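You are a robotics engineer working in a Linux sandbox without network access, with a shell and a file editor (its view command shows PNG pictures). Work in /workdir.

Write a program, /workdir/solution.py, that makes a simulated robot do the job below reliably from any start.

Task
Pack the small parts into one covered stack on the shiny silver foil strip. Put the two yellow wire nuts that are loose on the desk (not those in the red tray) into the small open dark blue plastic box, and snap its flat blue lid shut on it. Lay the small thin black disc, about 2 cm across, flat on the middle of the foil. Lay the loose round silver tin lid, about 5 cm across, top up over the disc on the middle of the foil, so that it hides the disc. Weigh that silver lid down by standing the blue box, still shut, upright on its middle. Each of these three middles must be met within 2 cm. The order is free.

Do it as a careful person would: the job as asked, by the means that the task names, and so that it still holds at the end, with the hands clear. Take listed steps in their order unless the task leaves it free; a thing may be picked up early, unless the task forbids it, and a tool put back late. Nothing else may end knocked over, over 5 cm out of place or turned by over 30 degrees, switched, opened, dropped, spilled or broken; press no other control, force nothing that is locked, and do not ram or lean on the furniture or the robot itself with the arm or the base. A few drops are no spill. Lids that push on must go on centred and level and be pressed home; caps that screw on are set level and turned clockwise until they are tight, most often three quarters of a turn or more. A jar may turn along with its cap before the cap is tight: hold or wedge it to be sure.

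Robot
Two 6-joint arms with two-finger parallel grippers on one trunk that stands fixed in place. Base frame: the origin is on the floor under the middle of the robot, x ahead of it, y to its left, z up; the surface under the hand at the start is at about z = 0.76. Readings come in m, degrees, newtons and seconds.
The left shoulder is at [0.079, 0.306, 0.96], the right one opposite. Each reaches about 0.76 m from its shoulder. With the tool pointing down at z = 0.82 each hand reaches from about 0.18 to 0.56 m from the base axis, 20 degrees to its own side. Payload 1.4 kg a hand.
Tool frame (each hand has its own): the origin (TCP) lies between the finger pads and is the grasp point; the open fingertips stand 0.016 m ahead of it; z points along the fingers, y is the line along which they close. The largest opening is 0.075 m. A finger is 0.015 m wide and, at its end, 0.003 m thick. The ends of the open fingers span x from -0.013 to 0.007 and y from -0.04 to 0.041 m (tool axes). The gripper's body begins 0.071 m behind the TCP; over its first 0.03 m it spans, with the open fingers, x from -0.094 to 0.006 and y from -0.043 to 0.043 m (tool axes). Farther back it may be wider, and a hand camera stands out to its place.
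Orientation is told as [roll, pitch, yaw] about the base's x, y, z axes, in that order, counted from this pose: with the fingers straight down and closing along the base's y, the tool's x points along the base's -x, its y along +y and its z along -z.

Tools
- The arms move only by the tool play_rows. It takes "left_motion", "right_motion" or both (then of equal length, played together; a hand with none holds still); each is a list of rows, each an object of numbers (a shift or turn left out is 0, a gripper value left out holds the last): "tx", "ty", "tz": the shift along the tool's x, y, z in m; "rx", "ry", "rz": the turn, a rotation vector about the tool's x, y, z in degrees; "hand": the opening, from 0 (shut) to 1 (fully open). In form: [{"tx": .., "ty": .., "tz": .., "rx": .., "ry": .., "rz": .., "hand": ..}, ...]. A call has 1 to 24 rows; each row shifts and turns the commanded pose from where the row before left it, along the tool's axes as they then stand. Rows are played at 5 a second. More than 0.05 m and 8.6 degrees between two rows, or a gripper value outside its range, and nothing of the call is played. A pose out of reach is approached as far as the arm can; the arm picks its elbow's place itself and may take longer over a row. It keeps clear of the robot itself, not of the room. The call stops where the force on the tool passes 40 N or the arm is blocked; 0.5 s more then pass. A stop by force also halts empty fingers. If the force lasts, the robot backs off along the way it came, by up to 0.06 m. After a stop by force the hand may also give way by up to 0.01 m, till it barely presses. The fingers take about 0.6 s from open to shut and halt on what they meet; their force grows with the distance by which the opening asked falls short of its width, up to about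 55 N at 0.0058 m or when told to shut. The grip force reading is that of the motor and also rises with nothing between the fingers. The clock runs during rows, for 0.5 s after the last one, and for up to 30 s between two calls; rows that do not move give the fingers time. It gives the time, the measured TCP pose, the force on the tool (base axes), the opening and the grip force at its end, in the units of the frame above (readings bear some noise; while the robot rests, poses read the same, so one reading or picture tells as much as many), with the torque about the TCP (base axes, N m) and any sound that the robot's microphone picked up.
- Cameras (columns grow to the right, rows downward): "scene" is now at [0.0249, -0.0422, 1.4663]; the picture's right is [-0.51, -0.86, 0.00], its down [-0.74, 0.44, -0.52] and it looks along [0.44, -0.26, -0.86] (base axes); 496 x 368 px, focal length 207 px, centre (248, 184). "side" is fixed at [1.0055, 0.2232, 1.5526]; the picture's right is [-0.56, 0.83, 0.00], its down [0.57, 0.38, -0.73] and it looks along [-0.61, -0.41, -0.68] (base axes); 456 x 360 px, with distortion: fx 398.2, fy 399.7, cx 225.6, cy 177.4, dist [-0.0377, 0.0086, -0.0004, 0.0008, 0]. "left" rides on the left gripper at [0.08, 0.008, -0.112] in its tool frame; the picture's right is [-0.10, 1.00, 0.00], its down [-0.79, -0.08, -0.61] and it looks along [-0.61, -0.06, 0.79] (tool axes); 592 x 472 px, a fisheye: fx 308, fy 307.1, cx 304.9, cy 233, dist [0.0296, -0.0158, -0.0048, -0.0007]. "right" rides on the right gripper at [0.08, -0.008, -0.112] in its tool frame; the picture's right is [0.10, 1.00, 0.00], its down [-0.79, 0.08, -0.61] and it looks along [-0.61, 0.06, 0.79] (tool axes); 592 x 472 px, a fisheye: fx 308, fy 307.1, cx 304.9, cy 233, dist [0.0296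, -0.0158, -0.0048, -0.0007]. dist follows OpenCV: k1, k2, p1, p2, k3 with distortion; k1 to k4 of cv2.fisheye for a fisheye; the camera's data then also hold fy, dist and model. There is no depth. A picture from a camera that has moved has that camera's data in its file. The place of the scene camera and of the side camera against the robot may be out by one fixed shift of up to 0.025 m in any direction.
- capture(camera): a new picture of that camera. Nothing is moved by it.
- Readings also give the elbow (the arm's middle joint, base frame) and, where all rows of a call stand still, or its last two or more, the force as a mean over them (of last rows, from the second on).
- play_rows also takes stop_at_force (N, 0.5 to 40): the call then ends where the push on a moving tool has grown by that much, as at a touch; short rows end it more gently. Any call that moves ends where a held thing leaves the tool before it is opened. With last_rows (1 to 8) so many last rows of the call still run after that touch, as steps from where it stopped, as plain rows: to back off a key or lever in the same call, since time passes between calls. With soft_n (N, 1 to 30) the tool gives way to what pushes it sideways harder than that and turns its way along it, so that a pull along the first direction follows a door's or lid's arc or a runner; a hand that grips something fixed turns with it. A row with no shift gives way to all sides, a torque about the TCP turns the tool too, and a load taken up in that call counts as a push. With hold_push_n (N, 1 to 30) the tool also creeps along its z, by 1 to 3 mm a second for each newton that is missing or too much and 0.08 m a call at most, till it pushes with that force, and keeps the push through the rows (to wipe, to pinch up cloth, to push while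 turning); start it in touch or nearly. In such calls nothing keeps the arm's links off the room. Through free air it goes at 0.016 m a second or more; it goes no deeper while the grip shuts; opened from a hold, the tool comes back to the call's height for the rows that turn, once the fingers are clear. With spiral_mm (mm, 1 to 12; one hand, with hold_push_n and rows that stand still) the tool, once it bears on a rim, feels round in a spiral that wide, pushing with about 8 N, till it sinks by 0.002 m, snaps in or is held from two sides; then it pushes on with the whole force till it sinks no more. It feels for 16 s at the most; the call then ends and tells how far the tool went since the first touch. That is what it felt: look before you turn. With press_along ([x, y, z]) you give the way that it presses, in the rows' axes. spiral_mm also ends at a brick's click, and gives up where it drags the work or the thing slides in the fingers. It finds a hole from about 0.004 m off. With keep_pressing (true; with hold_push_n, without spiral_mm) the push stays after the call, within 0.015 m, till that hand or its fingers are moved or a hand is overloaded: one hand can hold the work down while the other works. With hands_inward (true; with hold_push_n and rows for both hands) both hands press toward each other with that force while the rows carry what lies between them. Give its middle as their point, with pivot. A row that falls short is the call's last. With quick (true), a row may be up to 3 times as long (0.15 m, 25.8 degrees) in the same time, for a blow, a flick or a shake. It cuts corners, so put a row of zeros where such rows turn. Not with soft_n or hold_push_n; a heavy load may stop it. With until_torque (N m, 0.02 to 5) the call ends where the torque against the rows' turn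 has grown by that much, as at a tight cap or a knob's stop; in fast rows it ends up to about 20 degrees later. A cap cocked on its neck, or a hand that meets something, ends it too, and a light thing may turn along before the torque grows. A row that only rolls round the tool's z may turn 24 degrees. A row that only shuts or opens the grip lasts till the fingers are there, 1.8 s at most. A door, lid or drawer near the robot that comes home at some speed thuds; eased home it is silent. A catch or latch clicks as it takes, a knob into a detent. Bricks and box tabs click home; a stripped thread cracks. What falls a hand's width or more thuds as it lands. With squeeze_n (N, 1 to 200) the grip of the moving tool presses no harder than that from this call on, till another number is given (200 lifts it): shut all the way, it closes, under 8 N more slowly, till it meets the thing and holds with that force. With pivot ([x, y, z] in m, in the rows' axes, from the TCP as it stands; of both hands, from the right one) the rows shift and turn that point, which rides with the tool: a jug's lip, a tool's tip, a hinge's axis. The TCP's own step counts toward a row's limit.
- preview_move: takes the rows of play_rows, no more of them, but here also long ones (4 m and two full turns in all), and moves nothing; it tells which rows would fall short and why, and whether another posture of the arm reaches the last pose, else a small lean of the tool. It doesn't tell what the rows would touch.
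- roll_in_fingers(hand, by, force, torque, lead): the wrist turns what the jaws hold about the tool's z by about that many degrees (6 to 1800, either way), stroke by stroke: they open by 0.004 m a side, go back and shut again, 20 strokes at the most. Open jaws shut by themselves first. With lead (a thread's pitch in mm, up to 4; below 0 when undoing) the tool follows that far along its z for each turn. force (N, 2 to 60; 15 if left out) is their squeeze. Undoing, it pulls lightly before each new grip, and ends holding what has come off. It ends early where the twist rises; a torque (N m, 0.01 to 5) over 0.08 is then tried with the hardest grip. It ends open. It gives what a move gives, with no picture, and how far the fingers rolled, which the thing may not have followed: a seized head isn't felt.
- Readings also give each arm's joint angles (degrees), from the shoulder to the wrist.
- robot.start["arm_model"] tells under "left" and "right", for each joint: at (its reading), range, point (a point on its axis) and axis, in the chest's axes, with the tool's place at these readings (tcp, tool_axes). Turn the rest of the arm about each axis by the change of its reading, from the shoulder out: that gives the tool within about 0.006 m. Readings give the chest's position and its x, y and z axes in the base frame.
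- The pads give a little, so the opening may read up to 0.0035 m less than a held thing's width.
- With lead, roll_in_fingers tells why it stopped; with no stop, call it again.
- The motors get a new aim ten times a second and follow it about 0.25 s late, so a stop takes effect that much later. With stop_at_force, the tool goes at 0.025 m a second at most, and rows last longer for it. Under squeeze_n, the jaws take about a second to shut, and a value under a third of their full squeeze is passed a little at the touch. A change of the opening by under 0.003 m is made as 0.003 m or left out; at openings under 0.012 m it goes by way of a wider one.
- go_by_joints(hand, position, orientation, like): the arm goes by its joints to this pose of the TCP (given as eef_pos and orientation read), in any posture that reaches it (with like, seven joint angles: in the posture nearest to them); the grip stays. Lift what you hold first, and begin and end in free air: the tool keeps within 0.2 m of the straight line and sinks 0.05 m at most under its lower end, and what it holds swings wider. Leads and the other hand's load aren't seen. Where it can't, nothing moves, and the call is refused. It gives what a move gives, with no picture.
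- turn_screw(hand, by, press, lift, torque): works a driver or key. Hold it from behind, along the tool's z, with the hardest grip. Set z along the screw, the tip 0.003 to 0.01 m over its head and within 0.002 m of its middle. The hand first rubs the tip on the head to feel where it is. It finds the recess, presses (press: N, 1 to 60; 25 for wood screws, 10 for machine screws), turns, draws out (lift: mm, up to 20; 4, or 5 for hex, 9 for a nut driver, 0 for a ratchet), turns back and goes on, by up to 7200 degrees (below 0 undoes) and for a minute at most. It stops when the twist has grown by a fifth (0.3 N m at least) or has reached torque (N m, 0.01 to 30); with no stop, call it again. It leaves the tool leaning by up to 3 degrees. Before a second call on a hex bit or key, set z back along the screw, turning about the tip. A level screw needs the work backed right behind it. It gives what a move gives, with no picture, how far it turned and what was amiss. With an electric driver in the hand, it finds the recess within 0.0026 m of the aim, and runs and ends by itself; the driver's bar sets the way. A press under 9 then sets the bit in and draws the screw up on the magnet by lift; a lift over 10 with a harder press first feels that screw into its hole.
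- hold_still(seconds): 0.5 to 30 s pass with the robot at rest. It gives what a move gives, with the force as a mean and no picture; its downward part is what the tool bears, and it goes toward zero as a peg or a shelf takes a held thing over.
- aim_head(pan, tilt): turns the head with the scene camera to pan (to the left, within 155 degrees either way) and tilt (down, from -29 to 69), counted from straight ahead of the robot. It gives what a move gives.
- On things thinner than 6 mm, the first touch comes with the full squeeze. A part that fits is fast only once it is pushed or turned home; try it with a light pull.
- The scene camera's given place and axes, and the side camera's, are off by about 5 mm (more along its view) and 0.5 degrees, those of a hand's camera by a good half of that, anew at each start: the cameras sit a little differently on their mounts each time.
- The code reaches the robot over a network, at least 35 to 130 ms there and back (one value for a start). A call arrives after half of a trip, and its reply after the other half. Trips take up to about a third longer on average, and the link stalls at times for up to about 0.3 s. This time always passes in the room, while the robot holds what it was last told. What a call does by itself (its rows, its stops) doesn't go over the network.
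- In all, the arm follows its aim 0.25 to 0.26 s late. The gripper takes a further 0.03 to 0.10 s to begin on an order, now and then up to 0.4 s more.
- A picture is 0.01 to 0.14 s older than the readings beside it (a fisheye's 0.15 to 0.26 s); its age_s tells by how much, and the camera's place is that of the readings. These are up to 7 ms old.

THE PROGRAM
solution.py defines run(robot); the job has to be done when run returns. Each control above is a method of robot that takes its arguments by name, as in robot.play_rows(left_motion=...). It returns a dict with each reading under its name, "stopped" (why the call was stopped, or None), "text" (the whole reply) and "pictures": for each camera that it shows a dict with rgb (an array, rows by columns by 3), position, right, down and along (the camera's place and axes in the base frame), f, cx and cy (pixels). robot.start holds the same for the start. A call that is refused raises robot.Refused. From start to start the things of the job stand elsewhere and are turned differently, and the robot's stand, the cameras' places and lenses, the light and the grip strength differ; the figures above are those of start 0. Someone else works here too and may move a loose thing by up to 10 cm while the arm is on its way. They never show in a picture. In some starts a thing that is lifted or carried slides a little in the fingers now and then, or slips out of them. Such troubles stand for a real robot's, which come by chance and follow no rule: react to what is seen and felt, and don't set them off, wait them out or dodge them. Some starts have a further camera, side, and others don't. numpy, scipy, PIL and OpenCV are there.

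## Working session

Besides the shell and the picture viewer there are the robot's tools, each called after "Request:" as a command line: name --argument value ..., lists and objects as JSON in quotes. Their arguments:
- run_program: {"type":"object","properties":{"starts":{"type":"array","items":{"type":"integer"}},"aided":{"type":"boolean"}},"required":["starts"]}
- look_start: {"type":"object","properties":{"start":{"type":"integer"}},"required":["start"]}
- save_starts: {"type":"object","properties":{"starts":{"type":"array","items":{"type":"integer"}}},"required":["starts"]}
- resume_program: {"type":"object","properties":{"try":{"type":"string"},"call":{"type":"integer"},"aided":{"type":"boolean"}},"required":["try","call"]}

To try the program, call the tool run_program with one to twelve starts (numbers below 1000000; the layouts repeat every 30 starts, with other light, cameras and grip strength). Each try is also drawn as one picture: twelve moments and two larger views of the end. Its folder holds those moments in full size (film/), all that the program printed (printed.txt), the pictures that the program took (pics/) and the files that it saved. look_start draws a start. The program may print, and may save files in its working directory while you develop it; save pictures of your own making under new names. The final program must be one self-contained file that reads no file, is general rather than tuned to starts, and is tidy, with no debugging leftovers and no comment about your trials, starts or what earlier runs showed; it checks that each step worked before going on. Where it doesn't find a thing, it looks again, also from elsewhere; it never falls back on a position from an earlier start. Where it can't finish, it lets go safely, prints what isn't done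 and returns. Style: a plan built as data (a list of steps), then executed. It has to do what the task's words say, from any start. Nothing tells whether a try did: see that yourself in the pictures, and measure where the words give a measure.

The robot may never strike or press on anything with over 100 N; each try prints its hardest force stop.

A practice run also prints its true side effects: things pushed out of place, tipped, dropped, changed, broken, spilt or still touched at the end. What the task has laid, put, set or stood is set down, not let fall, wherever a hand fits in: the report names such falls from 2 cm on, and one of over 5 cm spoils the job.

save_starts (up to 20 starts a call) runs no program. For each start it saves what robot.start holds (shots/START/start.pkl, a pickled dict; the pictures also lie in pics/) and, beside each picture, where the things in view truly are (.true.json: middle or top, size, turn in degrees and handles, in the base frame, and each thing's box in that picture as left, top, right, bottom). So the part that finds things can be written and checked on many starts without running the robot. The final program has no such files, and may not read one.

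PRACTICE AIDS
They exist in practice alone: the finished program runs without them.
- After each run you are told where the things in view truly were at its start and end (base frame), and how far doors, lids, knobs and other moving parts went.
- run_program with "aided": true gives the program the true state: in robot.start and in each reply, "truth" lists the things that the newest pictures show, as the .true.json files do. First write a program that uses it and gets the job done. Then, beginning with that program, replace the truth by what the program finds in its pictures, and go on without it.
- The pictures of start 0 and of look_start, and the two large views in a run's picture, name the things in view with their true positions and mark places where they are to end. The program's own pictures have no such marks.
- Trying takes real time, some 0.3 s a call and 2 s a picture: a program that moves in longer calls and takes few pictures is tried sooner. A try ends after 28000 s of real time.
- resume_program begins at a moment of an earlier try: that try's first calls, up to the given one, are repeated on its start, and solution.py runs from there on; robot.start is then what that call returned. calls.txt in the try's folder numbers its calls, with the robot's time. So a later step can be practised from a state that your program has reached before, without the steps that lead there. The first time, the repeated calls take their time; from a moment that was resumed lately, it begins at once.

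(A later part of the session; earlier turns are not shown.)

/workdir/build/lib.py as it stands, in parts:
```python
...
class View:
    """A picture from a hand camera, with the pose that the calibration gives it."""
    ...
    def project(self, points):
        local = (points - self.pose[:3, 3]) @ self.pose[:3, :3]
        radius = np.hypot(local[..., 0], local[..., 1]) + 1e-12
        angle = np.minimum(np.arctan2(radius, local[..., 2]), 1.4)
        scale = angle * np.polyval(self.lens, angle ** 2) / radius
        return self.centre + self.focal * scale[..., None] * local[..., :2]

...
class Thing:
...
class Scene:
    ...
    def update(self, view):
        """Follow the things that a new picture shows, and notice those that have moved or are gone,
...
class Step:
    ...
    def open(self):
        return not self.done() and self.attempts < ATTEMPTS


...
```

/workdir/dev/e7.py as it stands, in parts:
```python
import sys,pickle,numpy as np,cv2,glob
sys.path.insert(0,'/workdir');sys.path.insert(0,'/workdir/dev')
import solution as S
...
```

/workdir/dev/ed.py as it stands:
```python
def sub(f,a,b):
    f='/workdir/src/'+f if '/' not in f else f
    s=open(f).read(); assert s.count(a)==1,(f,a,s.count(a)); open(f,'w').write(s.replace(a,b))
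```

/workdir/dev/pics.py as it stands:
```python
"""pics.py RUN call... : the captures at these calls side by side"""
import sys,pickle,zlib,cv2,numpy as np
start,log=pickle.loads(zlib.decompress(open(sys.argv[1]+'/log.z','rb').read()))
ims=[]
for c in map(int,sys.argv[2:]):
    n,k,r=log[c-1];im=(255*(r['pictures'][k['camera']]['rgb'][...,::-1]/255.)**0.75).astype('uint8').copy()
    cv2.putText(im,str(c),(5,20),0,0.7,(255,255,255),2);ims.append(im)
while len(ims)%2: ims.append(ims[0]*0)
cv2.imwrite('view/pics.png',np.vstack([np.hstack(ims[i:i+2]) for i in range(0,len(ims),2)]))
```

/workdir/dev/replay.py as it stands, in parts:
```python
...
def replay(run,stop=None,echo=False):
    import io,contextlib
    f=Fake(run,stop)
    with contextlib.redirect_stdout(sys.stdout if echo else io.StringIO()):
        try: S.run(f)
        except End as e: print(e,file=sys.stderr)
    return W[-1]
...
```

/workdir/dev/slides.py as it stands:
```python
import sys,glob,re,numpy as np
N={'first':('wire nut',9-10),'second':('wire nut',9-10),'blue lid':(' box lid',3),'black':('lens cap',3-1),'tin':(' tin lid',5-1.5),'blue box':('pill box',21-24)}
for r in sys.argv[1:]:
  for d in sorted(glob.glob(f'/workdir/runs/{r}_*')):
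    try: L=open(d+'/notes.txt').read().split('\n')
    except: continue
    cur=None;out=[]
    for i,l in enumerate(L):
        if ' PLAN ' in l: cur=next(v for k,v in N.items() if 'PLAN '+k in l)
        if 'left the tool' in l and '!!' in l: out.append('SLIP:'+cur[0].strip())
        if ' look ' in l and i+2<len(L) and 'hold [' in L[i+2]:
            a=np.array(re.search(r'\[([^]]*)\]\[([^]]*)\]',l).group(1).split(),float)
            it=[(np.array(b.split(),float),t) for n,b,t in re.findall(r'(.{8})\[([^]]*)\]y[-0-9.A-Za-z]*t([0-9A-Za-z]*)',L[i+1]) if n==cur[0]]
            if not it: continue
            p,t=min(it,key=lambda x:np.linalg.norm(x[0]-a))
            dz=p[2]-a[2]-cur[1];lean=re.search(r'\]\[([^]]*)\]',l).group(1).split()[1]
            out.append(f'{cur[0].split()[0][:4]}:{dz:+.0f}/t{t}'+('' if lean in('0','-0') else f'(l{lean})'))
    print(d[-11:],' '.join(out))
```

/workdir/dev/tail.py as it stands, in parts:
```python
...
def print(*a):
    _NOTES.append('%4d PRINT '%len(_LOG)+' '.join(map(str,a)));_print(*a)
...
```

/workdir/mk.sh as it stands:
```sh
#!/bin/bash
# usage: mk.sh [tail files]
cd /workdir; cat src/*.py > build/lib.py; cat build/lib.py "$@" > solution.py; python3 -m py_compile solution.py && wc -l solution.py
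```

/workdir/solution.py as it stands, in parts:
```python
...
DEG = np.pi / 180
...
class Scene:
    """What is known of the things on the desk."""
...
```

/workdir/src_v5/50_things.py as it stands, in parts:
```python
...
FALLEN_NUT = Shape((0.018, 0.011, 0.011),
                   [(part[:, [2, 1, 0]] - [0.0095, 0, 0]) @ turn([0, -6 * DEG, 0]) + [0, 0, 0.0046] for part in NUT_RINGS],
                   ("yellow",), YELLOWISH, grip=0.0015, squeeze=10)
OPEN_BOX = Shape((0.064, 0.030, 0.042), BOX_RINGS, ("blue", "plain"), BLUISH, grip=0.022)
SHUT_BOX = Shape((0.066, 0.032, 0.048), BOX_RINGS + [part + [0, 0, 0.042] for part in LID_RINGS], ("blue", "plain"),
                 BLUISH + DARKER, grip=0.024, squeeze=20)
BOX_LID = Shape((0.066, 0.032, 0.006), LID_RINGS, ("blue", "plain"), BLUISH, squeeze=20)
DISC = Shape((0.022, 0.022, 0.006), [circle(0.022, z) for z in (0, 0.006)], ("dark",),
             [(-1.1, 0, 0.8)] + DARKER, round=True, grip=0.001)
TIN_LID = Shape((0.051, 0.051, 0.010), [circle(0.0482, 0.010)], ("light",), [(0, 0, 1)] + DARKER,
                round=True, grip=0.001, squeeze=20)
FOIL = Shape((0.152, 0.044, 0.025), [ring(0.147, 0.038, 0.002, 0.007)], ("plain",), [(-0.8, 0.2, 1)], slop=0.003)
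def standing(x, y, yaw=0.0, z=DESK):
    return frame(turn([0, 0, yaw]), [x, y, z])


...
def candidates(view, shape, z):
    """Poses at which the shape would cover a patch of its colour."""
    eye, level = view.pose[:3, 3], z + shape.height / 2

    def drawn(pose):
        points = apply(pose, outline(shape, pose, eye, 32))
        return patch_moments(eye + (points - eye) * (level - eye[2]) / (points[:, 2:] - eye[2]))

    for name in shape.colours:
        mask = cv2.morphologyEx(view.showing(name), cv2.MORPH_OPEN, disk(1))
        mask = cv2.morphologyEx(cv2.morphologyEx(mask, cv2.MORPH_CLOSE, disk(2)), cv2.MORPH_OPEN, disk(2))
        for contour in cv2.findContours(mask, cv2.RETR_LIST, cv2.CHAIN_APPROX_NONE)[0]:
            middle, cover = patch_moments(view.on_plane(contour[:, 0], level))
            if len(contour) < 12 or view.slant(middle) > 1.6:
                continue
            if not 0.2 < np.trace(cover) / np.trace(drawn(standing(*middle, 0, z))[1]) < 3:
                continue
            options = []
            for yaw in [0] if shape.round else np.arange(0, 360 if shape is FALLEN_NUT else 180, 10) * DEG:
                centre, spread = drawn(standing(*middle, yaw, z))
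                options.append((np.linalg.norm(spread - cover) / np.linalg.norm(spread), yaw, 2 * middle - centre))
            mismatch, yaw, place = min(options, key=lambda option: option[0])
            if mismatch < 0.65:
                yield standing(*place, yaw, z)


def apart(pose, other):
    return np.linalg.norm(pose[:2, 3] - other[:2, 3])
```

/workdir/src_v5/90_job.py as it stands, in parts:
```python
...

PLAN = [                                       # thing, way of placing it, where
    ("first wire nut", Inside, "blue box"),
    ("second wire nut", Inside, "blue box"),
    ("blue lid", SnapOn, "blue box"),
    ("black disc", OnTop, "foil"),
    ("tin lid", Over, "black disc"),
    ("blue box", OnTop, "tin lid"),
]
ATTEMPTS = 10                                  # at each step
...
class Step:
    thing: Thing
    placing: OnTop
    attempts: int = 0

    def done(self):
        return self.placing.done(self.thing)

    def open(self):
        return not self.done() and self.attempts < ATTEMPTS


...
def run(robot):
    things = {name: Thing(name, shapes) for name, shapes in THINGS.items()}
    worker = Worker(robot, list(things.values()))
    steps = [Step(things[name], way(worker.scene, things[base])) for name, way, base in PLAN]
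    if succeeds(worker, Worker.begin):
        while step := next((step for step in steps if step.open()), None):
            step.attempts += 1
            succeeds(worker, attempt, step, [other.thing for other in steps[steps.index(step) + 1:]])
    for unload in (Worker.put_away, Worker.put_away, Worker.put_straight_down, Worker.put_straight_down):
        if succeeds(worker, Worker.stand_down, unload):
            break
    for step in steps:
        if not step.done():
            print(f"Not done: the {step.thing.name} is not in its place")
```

View /workdir/view/pics.png

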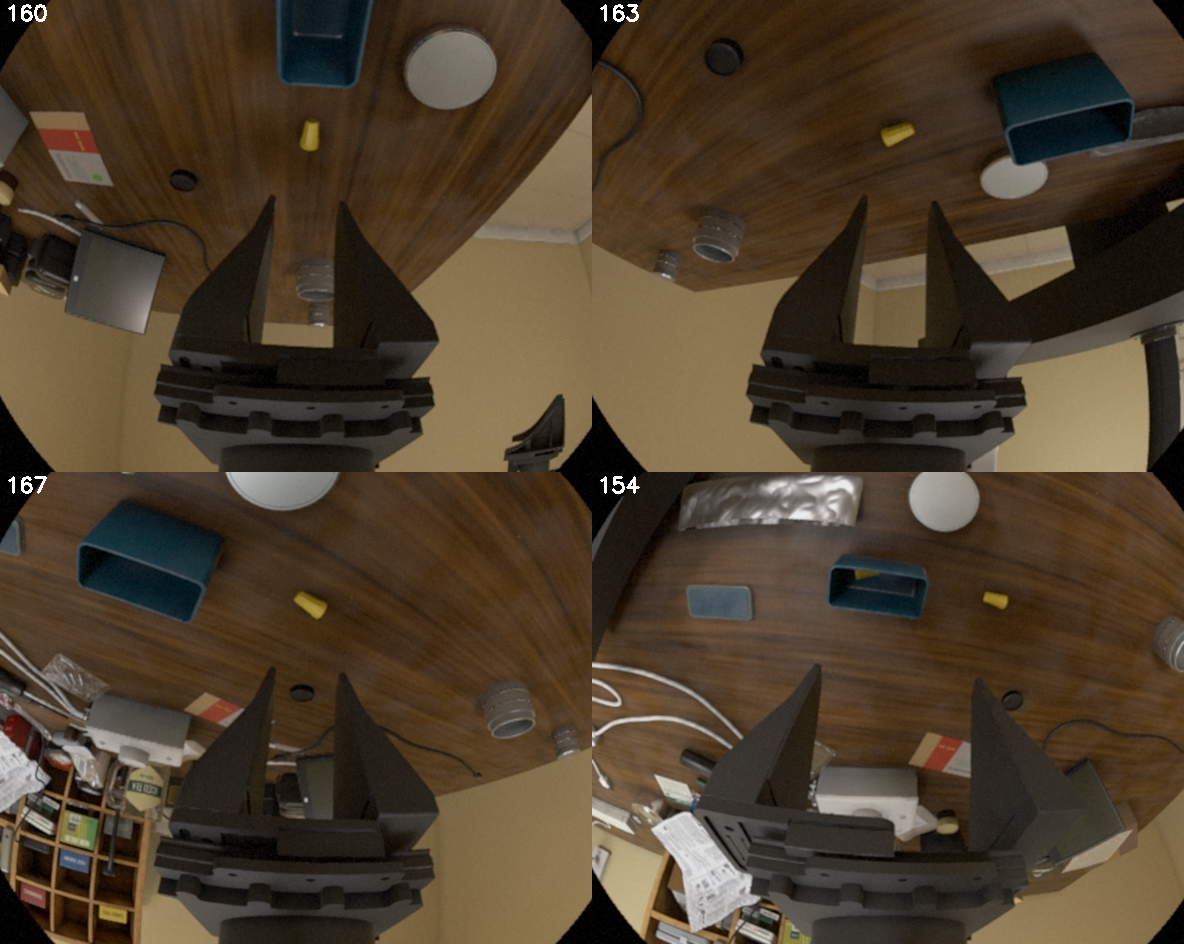

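```bash
cd /workdir && python3 - <<'E'
import pickle,zlib
start,log=pickle.loads(zlib.decompress(open('runs/024_start35/log.z','rb').read()))
print(start['arm_model']['right']['range'])
for i in range(417,434):
    n,k,r=log[i]
    if isinstance(r,dict) and 'right_joint angles' in r: print(i+1,n,r['right_joint angles'],r['right_elbow'],r['right_moment'],r['left_eef_pos'])
for i in (425,426,428): print(log[i][1],log[i][2]['text'][:700])
E
python3 dev/pics.py runs/024_start35 421 436
```

```text
[[-148.0, 173.0], [-88.0, 118.0], [0.0, 0.0], [2.0, 175.0], [-88.0, 88.0], [2.0, 178.0], [-118.0, 118.0]]
419 play_rows [33.1, 43.3, 0.0, 87.8, 75.6, 81.1, 16.0] [0.2279, -0.19, 1.1521] [0.02, -0.01, -0.05] [0.2681, 0.4022, 0.975]
420 hold_still [33.1, 43.3, 0.0, 87.8, 75.6, 81.1, 16.0] [0.2279, -0.19, 1.1521] [0.0, 0.01, -0.03] [0.268, 0.4022, 0.9751]
422 play_rows [32.9, 43.3, 0.0, 87.6, 75.9, 81.3, 16.8] [0.229, -0.1909, 1.1519] [0.06, -0.06, 0.04] [0.2681, 0.4021, 0.9751]
423 play_rows [32.7, 47.1, 0.0, 90.1, 69.3, 81.1, 16.3] [0.2402, -0.1851, 1.14] [-0.01, 0.04, 0.0] [0.268, 0.4022, 0.9751]
424 play_rows [32.7, 47.6, 0.0, 90.1, 69.4, 81.0, 16.3] [0.2409, -0.1839, 1.1381] [-0.02, -0.02, 0.04] [0.268, 0.4021, 0.9751]
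426 play_rows [32.7, 47.5, 0.0, 90.0, 69.7, 80.5, 16.3] [0.2409, -0.1839, 1.1381] [0.02, -0.08, 0.01] [0.2681, 0.4021, 0.975]
427 play_rows [32.6, 47.5, 0.0, 90.0, 70.0, 80.1, 16.3] [0.2409, -0.1839, 1.1381] [0.21, 0.09, -0.42] [0.2681, 0.4022, 0.975]
428 go_by_joints [32.8, 47.4, 0.0, 89.9, 70.6, 80.4, 16.2] [0.2399, -0.1838, 1.1392] [0.02, -0.04, 0.06] [0.2681, 0.4022, 0.975]
429 play_rows [32.9, 47.2, 0.0, 89.8, 71.6, 80.4, 16.4] [0.239, -0.184, 1.139] [1.61, -0.54, -0.95] [0.2681, 0.4021, 0.975]
430 play_rows [32.7, 43.4, 0.0, 87.7, 77.6, 80.7, 16.0] [0.2299, -0.191, 1.152] [-0.01, 0.0, -0.01] [0.2681, 0.4021, 0.975]
431 go_by_joints [32.7, 43.4, 0.0, 87.7, 77.6, 80.7, 16.0] [0.2291, -0.1909, 1.152] [0.04, -0.05, 0.04] [0.2681, 0.4022, 0.975]
432 play_rows [32.4, 41.2, 0.0, 86.4, 80.5, 80.5, 15.8] [0.224, -0.196, 1.159] [0.04, -0.05, -0.05] [0.268, 0.4022, 0.975]
434 play_rows [20.9, 32.4, 0.0, 101.0, 70.8, 74.6, 33.1] [0.2109, -0.2421, 1.1829] [-0.02, 0.04, 0.02] [0.2681, 0.4021, 0.975]
{'right_motion': [{'tx': 0.0001496323588763837, 'ty': 0.0025945880131233168, 'tz': -0.010448507046127209, 'rx': -0.3008750499113821, 'ry': -1.3239750228376146, 'rz': 0.16704636387123858}, {'tx': 0.005292446526909994, 'ty': -0.0002664530330909465, 'tz': -0.010222555903155128, 'rx': -0.0017017950268571507, 'ry': -0.01707287955115802, 'rz': -0.03256112632694246}, {'tx': 0.005289820038804821, 'ty': -0.0002530202818210592, 'tz': -0.010132698951950236, 'rx': 0.0022450533543748813, 'ry': -0.006492208694690573, 'rz': -0.028306706285675647}, {'tx': 0.005300906874327382, 'ty': -0.00023272718219799482, 'tz': -0.010124515102678755, 'rx': 0.0029712692623523147, 'ry': -0.006175593992966309, 'rz': -0.02575750383007922}, {'tx': 0.005310699948788383, 'ty': -0.0002146938527428921, 'tz': -0.010116178262644882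, 'rx': 0.003576258163205166, 'ry': -0.005870410201656546, 'rz': -0.02344000094851839}, {'tx': 0.0053194024645830396, 'ty': -0.00019870993366472023, 'tz': -0.010107684697872266, 'rx': 0.004076601095471155, 'ry': -0.005572488156483704, 'rz': -0.021332909580027603}]} time_s: 659.0
left_eef_pos: [0.2681, 0.4021, 0.975]
left_orientation: [2.0, -0.2, 0.8]
left_force: [0.0, 0.2, -0.1]
left_moment: [0.0, -0.02, 0.03]
left_gripper_width: 0.075
left_gripper_force: 0.0
left_joint angles: [-21.1, -0.8, 0.0, 106.5, 73.4, 91.8, -20.3]
left_elbow: [0.0748, 0.3061, 1.2239]
right_eef_pos: [0.2733, -0.1158, 0.8079]
right_orientation: [0.8, 28.7, 14.3]
right_force: [-0.6, 0.0, 1.0]
right_moment: [0.02, -0.08, 0.01]
right_gripper_width: 0.0638
right_gripper_force: 14.3
right_joint angles: [32.7, 47.5, 0.0, 90.0, 69.7, 80.5, 16.3]
right_elbow: [0.2409, -0.1839, 1.1381]
right joints allow a turn about the tool's z of: [100.0, -140.0]
chest position: [-0.0002, 0.0001, 0.96]
{'right_motion': [{'tx': 0.004802234974431857, 'ty': 0.00012246872921448104, 'tz': -0.008770606630143063, 'rx': -6.0632420213755364e-18, 'ry': 6.563423903342811e-15, 'rz': 8.405592354262775e-16}, {'tx': 0.0072033524616477995, 'ty': 0.00018370309382170769, 'tz': -0.013155909945214428, 'rx': -6.0632420213755364e-18, 'ry': 6.563423903342811e-15, 'rz': 8.405592354262775e-16}, {'tx': 0.007203352461647827, 'ty': 0.00018370309382170769, 'tz': -0.013155909945214428, 'rx': -6.0632420213755364e-18, 'ry': 6.563423903342811e-15, 'rz': 8.405592354262775e-16}]} time_s: 660.2
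left_eef_pos: [0.2681, 0.4022, 0.975]
left_orientation: [2.0, -0.2, 0.8]
left_force: [1.2, -0.4, 0.9]
left_moment: [0.01, -0.01, 0.01]
left_gripper_width: 0.075
left_gripper_force: 0.0
left_joint angles: [-21.1, -0.8, 0.0, 106.5, 73.4, 91.8, -20.3]
left_elbow: [0.0748, 0.3061, 1.2239]
right_eef_pos: [0.2723, -0.1155, 0.8087]
right_orientation: [1.1, 29.0, 14.2]
right_force: [-2.5, -12.3, 3.9]
right_moment: [0.21, 0.09, -0.42]
right_gripper_width: 0.064
right_gripper_force: 11.0
right_joint angles: [32.6, 47.5, 0.0, 90.0, 70.0, 80.1, 16.3]
right_elbow: [0.2409, -0.1839, 1.1381]
right joints allow a turn about the tool's z of: [100.0, -140.0]
chest position: [-0.0002, 0.0001, 0.9
{'right_motion': [{'tx': 0.0033437905309220417, 'ty': -0.0002703103675804619, 'tz': -0.008404981561565883, 'rx': 0.7067268357994184, 'ry': -0.24156434638019414, 'rz': -0.13108871418819193}, {'tx': 0.0052014769612002965, 'ty': -0.0002875768035049686, 'tz': -0.00941884798487469, 'rx': -0.01421187354063066, 'ry': -0.0027323223294496548, 'rz': -0.01920824381939252}, {'tx': 0.005213841064681868, 'ty': -0.00026441080843384035, 'tz': -0.009410468357633706, 'rx': -0.012575246929771147, 'ry': -0.0026205041814631696, 'rz': -0.017733019141926494}, {'tx': 0.005224786336791382, 'ty': -0.00024362229243163336, 'tz': -0.009402042197622085, 'rx': -0.011115415736075522, 'ry': -0.0025054418661288732, 'rz': -0.016367717547253136}, {'tx': 0.005234517853799275, 'ty': -0.0002249961277368817, 'tz': -0.009393581620741331, 'rx': -0.009813572848427335, 'ry': -0.002387496115280941, 'rz': -0.01510494492604099}, {'tx': 0.005243204458533102, 'ty': -0.00020833317885737834, 'tz': -0.009385085814023975, 'rx': -0.008652752586568667, 'ry': -0.002266920155467134, 'rz': -0.013937554410345852}]} time_s: 662.2
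left_eef_pos: [0.2681, 0.4021, 0.975]
left_orientation: [2.0, -0.2, 0.8]
left_force: [-0.3, 1.5, -0.7]
left_moment: [-0.07, -0.03, 0.05]
left_gripper_width: 0.075
left_gripper_force: 0.1
left_joint angles: [-21.1, -0.8, 0.0, 106.5, 73.4, 91.8, -20.3]
left_elbow: [0.0748, 0.3061, 1.2239]
right_eef_pos: [0.269, -0.1172, 0.814]
right_orientation: [0.4, 30.1, 14.2]
right_force: [10.9, -6.7, -1.7]
right_moment: [1.61, -0.54, -0.95]
right_gripper_width: 0.0638
right_gripper_force: 14.5
right_joint angles: [32.9, 47.2, 0.0, 89.8, 71.6, 80.4, 16.4]
right_elbow: [0.239, -0.184, 1.139]
right joints allow a turn about the tool's z of: [100.0, -140.0]
chest position: [-0.0001, 0.0001, 0.96
```

View /workdir/view/pics.png

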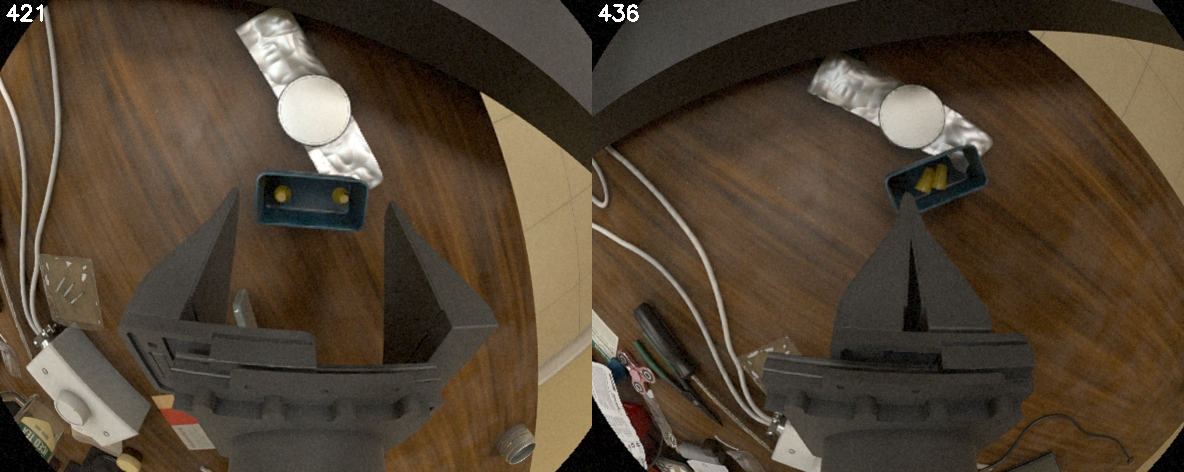

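```bash
cd /workdir && python3 - <<'E'
import sys;sys.path.insert(0,'dev')
from ed import sub
sub('src/50_things.py','''            for yaw in [0] if shape.round else np.arange(0, 360 if shape is FALLEN_NUT else 180, 10) * DEG:
''','''            for yaw in [0] if shape.round else np.arange(0, 180, 10) * DEG:
''')
sub('src/50_things.py','''                yield standing(*place, yaw, z)
''','''                yield standing(*place, yaw, z)
                if shape is FALLEN_NUT:
                    yield standing(*place, yaw + np.pi, z)
''')
E
cat > /tmp/cs.py <<'E'
"""cache the scene and the views at each search after call lo, using the run's own solution.py"""
import sys,pickle,copy,shutil,os
run,lo,hi=sys.argv[1],int(sys.argv[2]),int(sys.argv[3])
os.makedirs('/tmp/old',exist_ok=True);shutil.copy(f'/workdir/runs/{run}/solution.py','/tmp/old/solution.py')
sys.path.insert(0,'/tmp/old');import solution as S
sys.path.insert(0,'/workdir/dev');import replay as R
f=S.Scene.search;out=[]
names={id(getattr(S,n)):n for n in 'NUT FALLEN_NUT OPEN_BOX SHUT_BOX BOX_LID DISC TIN_LID FOIL'.split()}
def search(s,t,views):
    if len(S._LOG)>=lo and len(views)<8:
        vs=[{k:v for k,v in vars(w).items() if k not in('arm','grain','bare')} for w in views]
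        out.append(dict(call=len(S._LOG),thing=t.name,views=vs,clutter=s.clutter,truth=S._ROB[0].truth,things=[(x.name,[names[id(q)] for q in x.shapes],x.shape and names[id(x.shape)],x.pose,x.known,x.cover and x.cover.name) for x in s.things]))
    return f(s,t,views)
S.Scene.search=search
R.replay('/workdir/runs/'+run,hi)
keep={}
for o in out: keep[o['call']]=o
os.makedirs('/workdir/build/srch',exist_ok=True)
for c,o in keep.items(): pickle.dump(o,open(f'/workdir/build/srch/{run}_{c}.pkl','wb'))
print([(o['call'],o['thing']) for o in out])
E
cp /tmp/cs.py dev/cachesearch.py
(python3 /tmp/cs.py 024_start34 240 256; python3 /tmp/cs.py 024_start35 145 160; python3 /tmp/cs.py 024_start36 170 187) 2>&1 | tail -6 &
(python3 /tmp/cs.py 024_start39 175 595 ) 2>&1 | tail -3; wait; python3 /tmp/cs.py 024_start37 150 373 2>&1 | tail -2; du -sh build/srch
```

```text
end of log
[(180, 'blue lid'), (183, 'blue lid'), (186, 'blue lid'), (309, 'black disc'), (362, 'tin lid'), (388, 'black disc'), (391, 'black disc'), (394, 'black disc'), (479, 'black disc'), (482, 'black disc'), (485, 'black disc'), (585, 'blue box'), (588, 'blue box'), (591, 'blue box')]
end of log
[(247, 'blue box'), (250, 'blue box'), (253, 'blue box')]
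end of log
[(152, 'blue lid'), (155, 'blue lid'), (158, 'blue lid')]
end of log
[(179, 'blue lid'), (182, 'blue lid')]
end of log
[(154, 'second wire nut'), (177, 'second wire nut'), (200, 'second wire nut'), (223, 'second wire nut'), (246, 'second wire nut'), (262, 'second wire nut'), (278, 'second wire nut'), (301, 'second wire nut'), (317, 'second wire nut'), (340, 'second wire nut'), (365, 'blue lid'), (368, 'blue lid'), (371, 'blue lid')]
632M	build/srch
```

```bash
cd /workdir && for d in runs/01[4-9]_* runs/02[0-35]_*; do [ -f $d/printed.txt ] && echo "$(basename $d): $(grep -v '^$' $d/printed.txt | sed 's/Setback: the //; s/ arm was stopped: stopped in row [0-9]* ([a-z]* hand)//; s/; the commanded.*//' | cut -c1-45 | tr '\n' '|' | cut -c1-150)"; done | sort -t t -k3,3n | awk -F: '{print}' | column -c 200 | head -90; python3 dev/slides.py 017 018 019 020 021 022 023 | awk '{f=0; for(i=2;i<=NF;i++){split($i,a,/[:\/]/); if (a[2]+0<=-5 || $i ~ /SLIP/) f=1} if(f) print}'
```

```text
/018_start0 wire:+0/t12 wire:+1/t1 box:+0/t0 lens:+0/t0 tin:-0/t0 tin:-0/t0 tin:-2/t0 tin:+0/t1 tin:+0/t0 tin:+2/t0 tin:-6/t3 tin:-4/t5 tin:-8/t6 tin:-6/t6 tin:-4/t5 tin:-6/t6 tin:-4/t5
/018_start5 wire:+0/t24 wire:+1/t1 box:-1/t0 lens:+1/t0 tin:+2/t0 tin:+2/t0 tin:-0/t0 tin:-4/t3 tin:-2/t2 tin:-2/t2 tin:-6/t3 tin:-4/t2 tin:-6/t0 tin:-4/t1 tin:-4/t1 tin:-6/t0 tin:-2/t1 pill:+4/t0(l-1)
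020_start13 wire:+1/t1 wire:-6/t1 wire:-2/t0
/020_start6 wire:+2/t1 wire:+1/t12(l12) box:-3/t1 SLIP:box lid box:+3/t0 box:+5/t0 box:+0/t0 box:+2/t0 box:+2/t0 lens:+2/t1 SLIP:tin lid SLIP:tin lid SLIP:tin lid tin:-2/t0 pill:+0/t0bash: column: command not found
```

```bash
cd /workdir && for d in runs/01[4-9]_* runs/02[0-35]_*; do [ -s $d/printed.txt ] && echo "$(basename $d): $(grep -v '^$' $d/printed.txt | sed 's/Setback: the //; s/ arm was stopped: stopped in row [0-9]* ([a-z]* hand)//; s/; the commanded.*//' | cut -c1-45 | uniq | tr '\n' '|' | cut -c1-130)"; done | awk '{n=$1; sub(/.*start/,"",n); print n+0, $0}' | sort -n | cut -d' ' -f2-
```

```text
014_start0: second wire nut has moved|blue box is not where it was|blue box was not found|CRASH    view = self.picture(arm)|  File "solution.p
016_start0: CRASH 1668, in _run|    arm.move(raised(home,0.05),pace=0.025);e.|    ~~~~~~~~^^^^^^^^^^^^^^^^^^^^^^^^^^^^^^|  File "solution.py",
017_start0: fingers missed the black disc|foil is not where it was|foil was not found|CRASH ~~~~~~~~^^^^^^^|  File "solution.py", line 245, in
018_start0: black disc is not where it was|right arm was stopped: out of reach|black disc was not found|CRASH .012)|    ~~~~~~~~^^^^^^^^^^^^^^
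019_start0: blue box is not where it was|tin lid was not found|black disc was not found|CRASH    view = self.picture(arm)|  File "solution.py"
014_start2: blue box is not where it was|blue box was not found|CRASH    view = self.picture(arm)|  File "solution.py", line 1187, in picture|
017_start2: foil is not where it was|CRASH ^|  File "solution.py", line 285, in may_reach|    text = self.robot.preview_move(**{self.si|      
020_start2: right arm was stopped: out of reach|
017_start3: fingers missed the black disc|left arm has no way there|right arm was stopped: out of reach|not done black disc|
018_start3: second wire nut has moved|black disc is not where it was|black disc was not found|black disc is not where it was|CRASH ~~~~~~~~^^^
018_start4: black disc is not where it was|black disc was not found|CRASH ~~~~~~~~^^^^^^^|  File "solution.py", line 245, in play|    self.not
018_start5: black disc is not where it was|hand has met something on its way down|black disc was not found|Not done: black disc|Not done: tin 
020_start6: right: the held thing left the tool|blue box is not where it was|left: the held thing left the tool|right: the held thing left the
025_start6: fingers missed the black disc|
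020_start8: blue box is not where it was|
020_start11: black disc is not where it was|
020_start12: blue box is not where it was|blue box was not found|Not done: the second wire nut is not in its p|Not done: the blue lid is not in
020_start13: left arm has no way there|Not done: the first wire nut is not in its pl|Not done: the second wire nut is not in its p|Not done: th
022_start16: first wire nut has moved|
021_start17: first wire nut has moved|
022_start18: hand has met something on its way down|black disc has moved|
021_start19: black disc has moved|
023_start31: first wire nut has moved|
025_start42: fingers missed the second wire nut|
```

```bash
cd /workdir && cat > dev/srch.py <<'E'
import sys,pickle,numpy as np
sys.path.insert(0,'/workdir');import solution as S
np.set_printoptions(precision=3,suppress=True,linewidth=200)
N={'blue box':'blue pill box','blue lid':'blue pill box lid','tin lid':'wide screw tin lid','black disc':'lens cap','first wire nut':'yellow wire nut','second wire nut':'yellow wire nut','foil':'antistatic bag'}
def load(name):
    o=pickle.load(open(f'/workdir/build/srch/{name}.pkl','rb'));views=[]
    for d in o['views']:
        v=S.View.__new__(S.View);v.__dict__.update(d);v.arm=None;views.append(v)
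    T={n:S.Thing(n,tuple(getattr(S,q) for q in shapes),sh and getattr(S,sh),pose,known) for n,shapes,sh,pose,known,cov in o['things']}
    for n,*_,cov in o['things']: T[n].cover=cov and T[cov]
    s=S.Scene(list(T.values()));s.clutter=o['clutter']
    return s,T[o['thing']],views,[(np.array(t['centre']),t.get('yaw'),t.get('tilt')) for t in o['truth'] if t['name']==N[o['thing']]]
E
./mk.sh; python3 - <<'E'
import sys;sys.path.insert(0,'/workdir/dev')
from srch import *
import cv2
rows=[]
for name in ['024_start34_247','024_start39_585','024_start35_152','024_start36_179','024_start37_365','024_start39_180','024_start39_388']:
    s,t,views,tr=load(name);c=tr[0][0]+[0.003,0.002,0];ims=[]
    for v in views[:3]:
        p=v.project(c).astype(int);im=cv2.copyMakeBorder(v.rgb,100,100,100,100,0)[p[1]+100-55:p[1]+155,p[0]+100-65:p[0]+165]
        m=cv2.copyMakeBorder(np.dstack([v.masks['blue']*255,v.masks['plain']*120,v.masks['dark']*120]),100,100,100,100,0)[p[1]+100-55:p[1]+155,p[0]+100-65:p[0]+165]
        ims+=[(255*(im[...,::-1]/255.)**0.7).astype('uint8'),m]
    rows.append(np.hstack(ims));print(name,tr)
cv2.imwrite('view/odd.png',cv2.resize(np.vstack(rows),None,fx=1.5,fy=1.5))
E
```

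```text
1764 solution.py
024_start34_247 [(array([ 0.268, -0.128,  0.788]), -141.0, 14)]
024_start39_585 [(array([ 0.285, -0.113,  0.788]), -148.0, 14)]
024_start35_152 [(array([ 0.379, -0.119,  0.776]), -150.0, 90)]
024_start36_179 [(array([0.304, 0.005, 0.776]), -90.0, 90)]
024_start37_365 [(array([ 0.306, -0.125,  0.792]), -99.0, 38)]
024_start39_180 [(array([0.355, 0.032, 0.805]), -76.0, 0)]
024_start39_388 [(array([ 0.237, -0.089,  0.771]), -31.0, 84)]
```

View /workdir/view/odd.png

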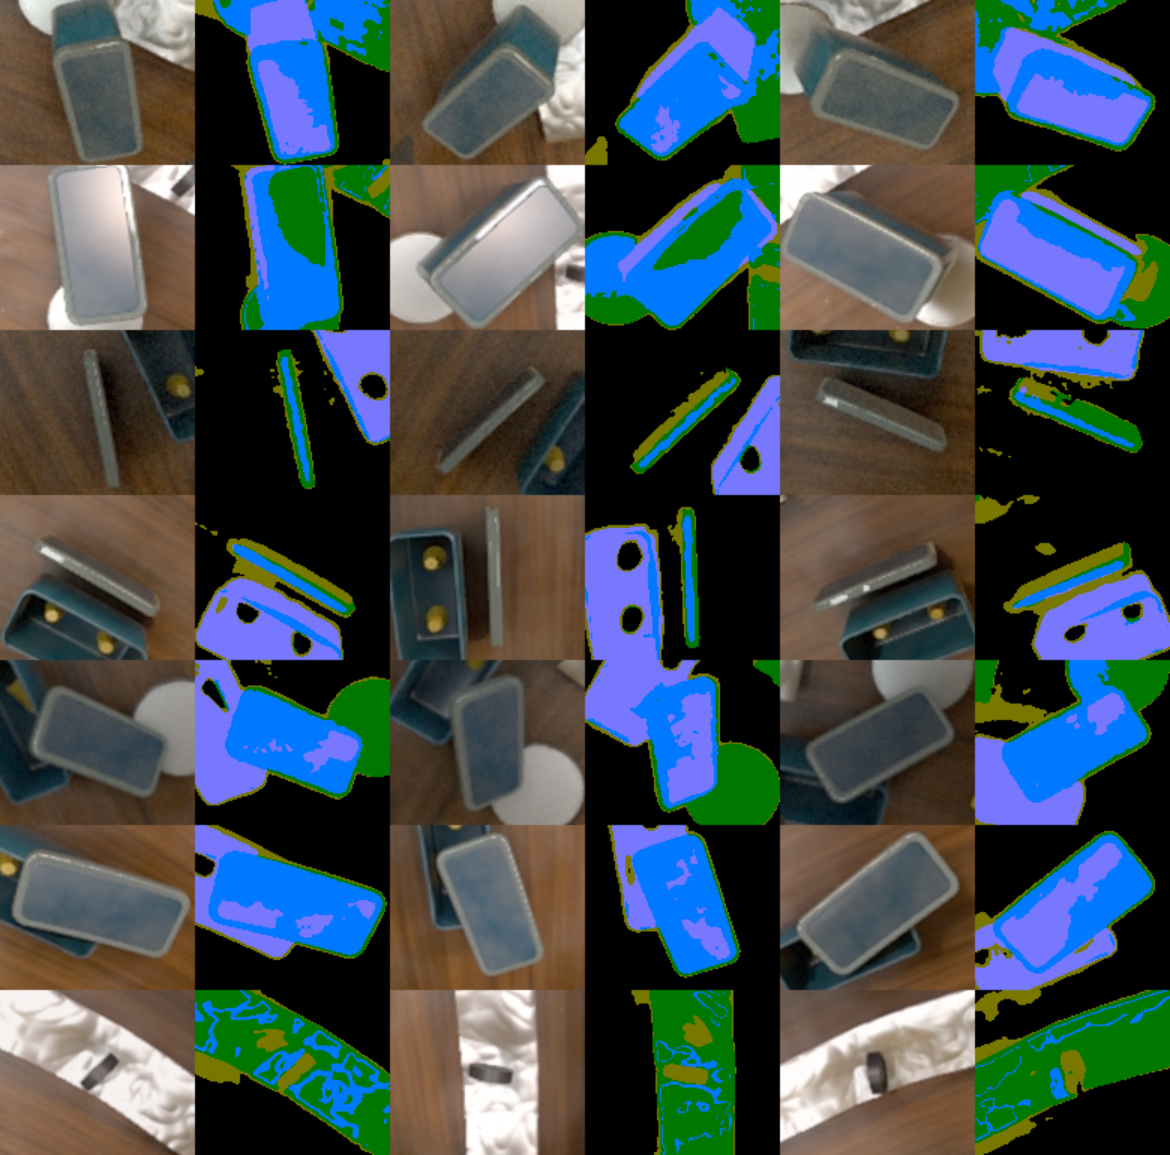

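```bash
cd /workdir && python3 - <<'E'
import sys;sys.path.insert(0,'dev')
from ed import sub
f='src/90_job.py'
sub(f,'''PLAN = [                                       # thing, way of placing it, where
    ("first wire nut", Inside, "blue box"),
    ("second wire nut", Inside, "blue box"),
    ("blue lid", SnapOn, "blue box"),
    ("black disc", OnTop, "foil"),
    ("tin lid", Over, "black disc"),
    ("blue box", OnTop, "tin lid"),
]''','''PLAN = [                                       # thing, way of placing it, where, what must be in place first
    ("first wire nut", Inside, "blue box", []),
    ("second wire nut", Inside, "blue box", []),
    ("blue lid", SnapOn, "blue box", []),
    ("black disc", OnTop, "foil", []),
    ("tin lid", Over, "black disc", ["black disc"]),
    ("blue box", OnTop, "tin lid", ["blue lid", "tin lid"]),
]''')
sub(f,'''    placing: OnTop
    attempts: int = 0
''','''    placing: OnTop
    needs: list
    attempts: int = 0
''')
sub(f,'''        return not self.done() and self.attempts < ATTEMPTS
''','''        return not self.done() and self.attempts < ATTEMPTS and all(step.done() for step in self.needs)
''')
sub(f,'''    steps = [Step(things[name], way(worker.scene, things[base])) for name, way, base in PLAN]
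''','''    steps = []
    for name, way, base, needs in PLAN:
        steps.append(Step(things[name], way(worker.scene, things[base]), [s for s in steps if s.thing.name in needs]))
''')
E
./mk.sh dev/tail.py
```

```text
1842 solution.py
```

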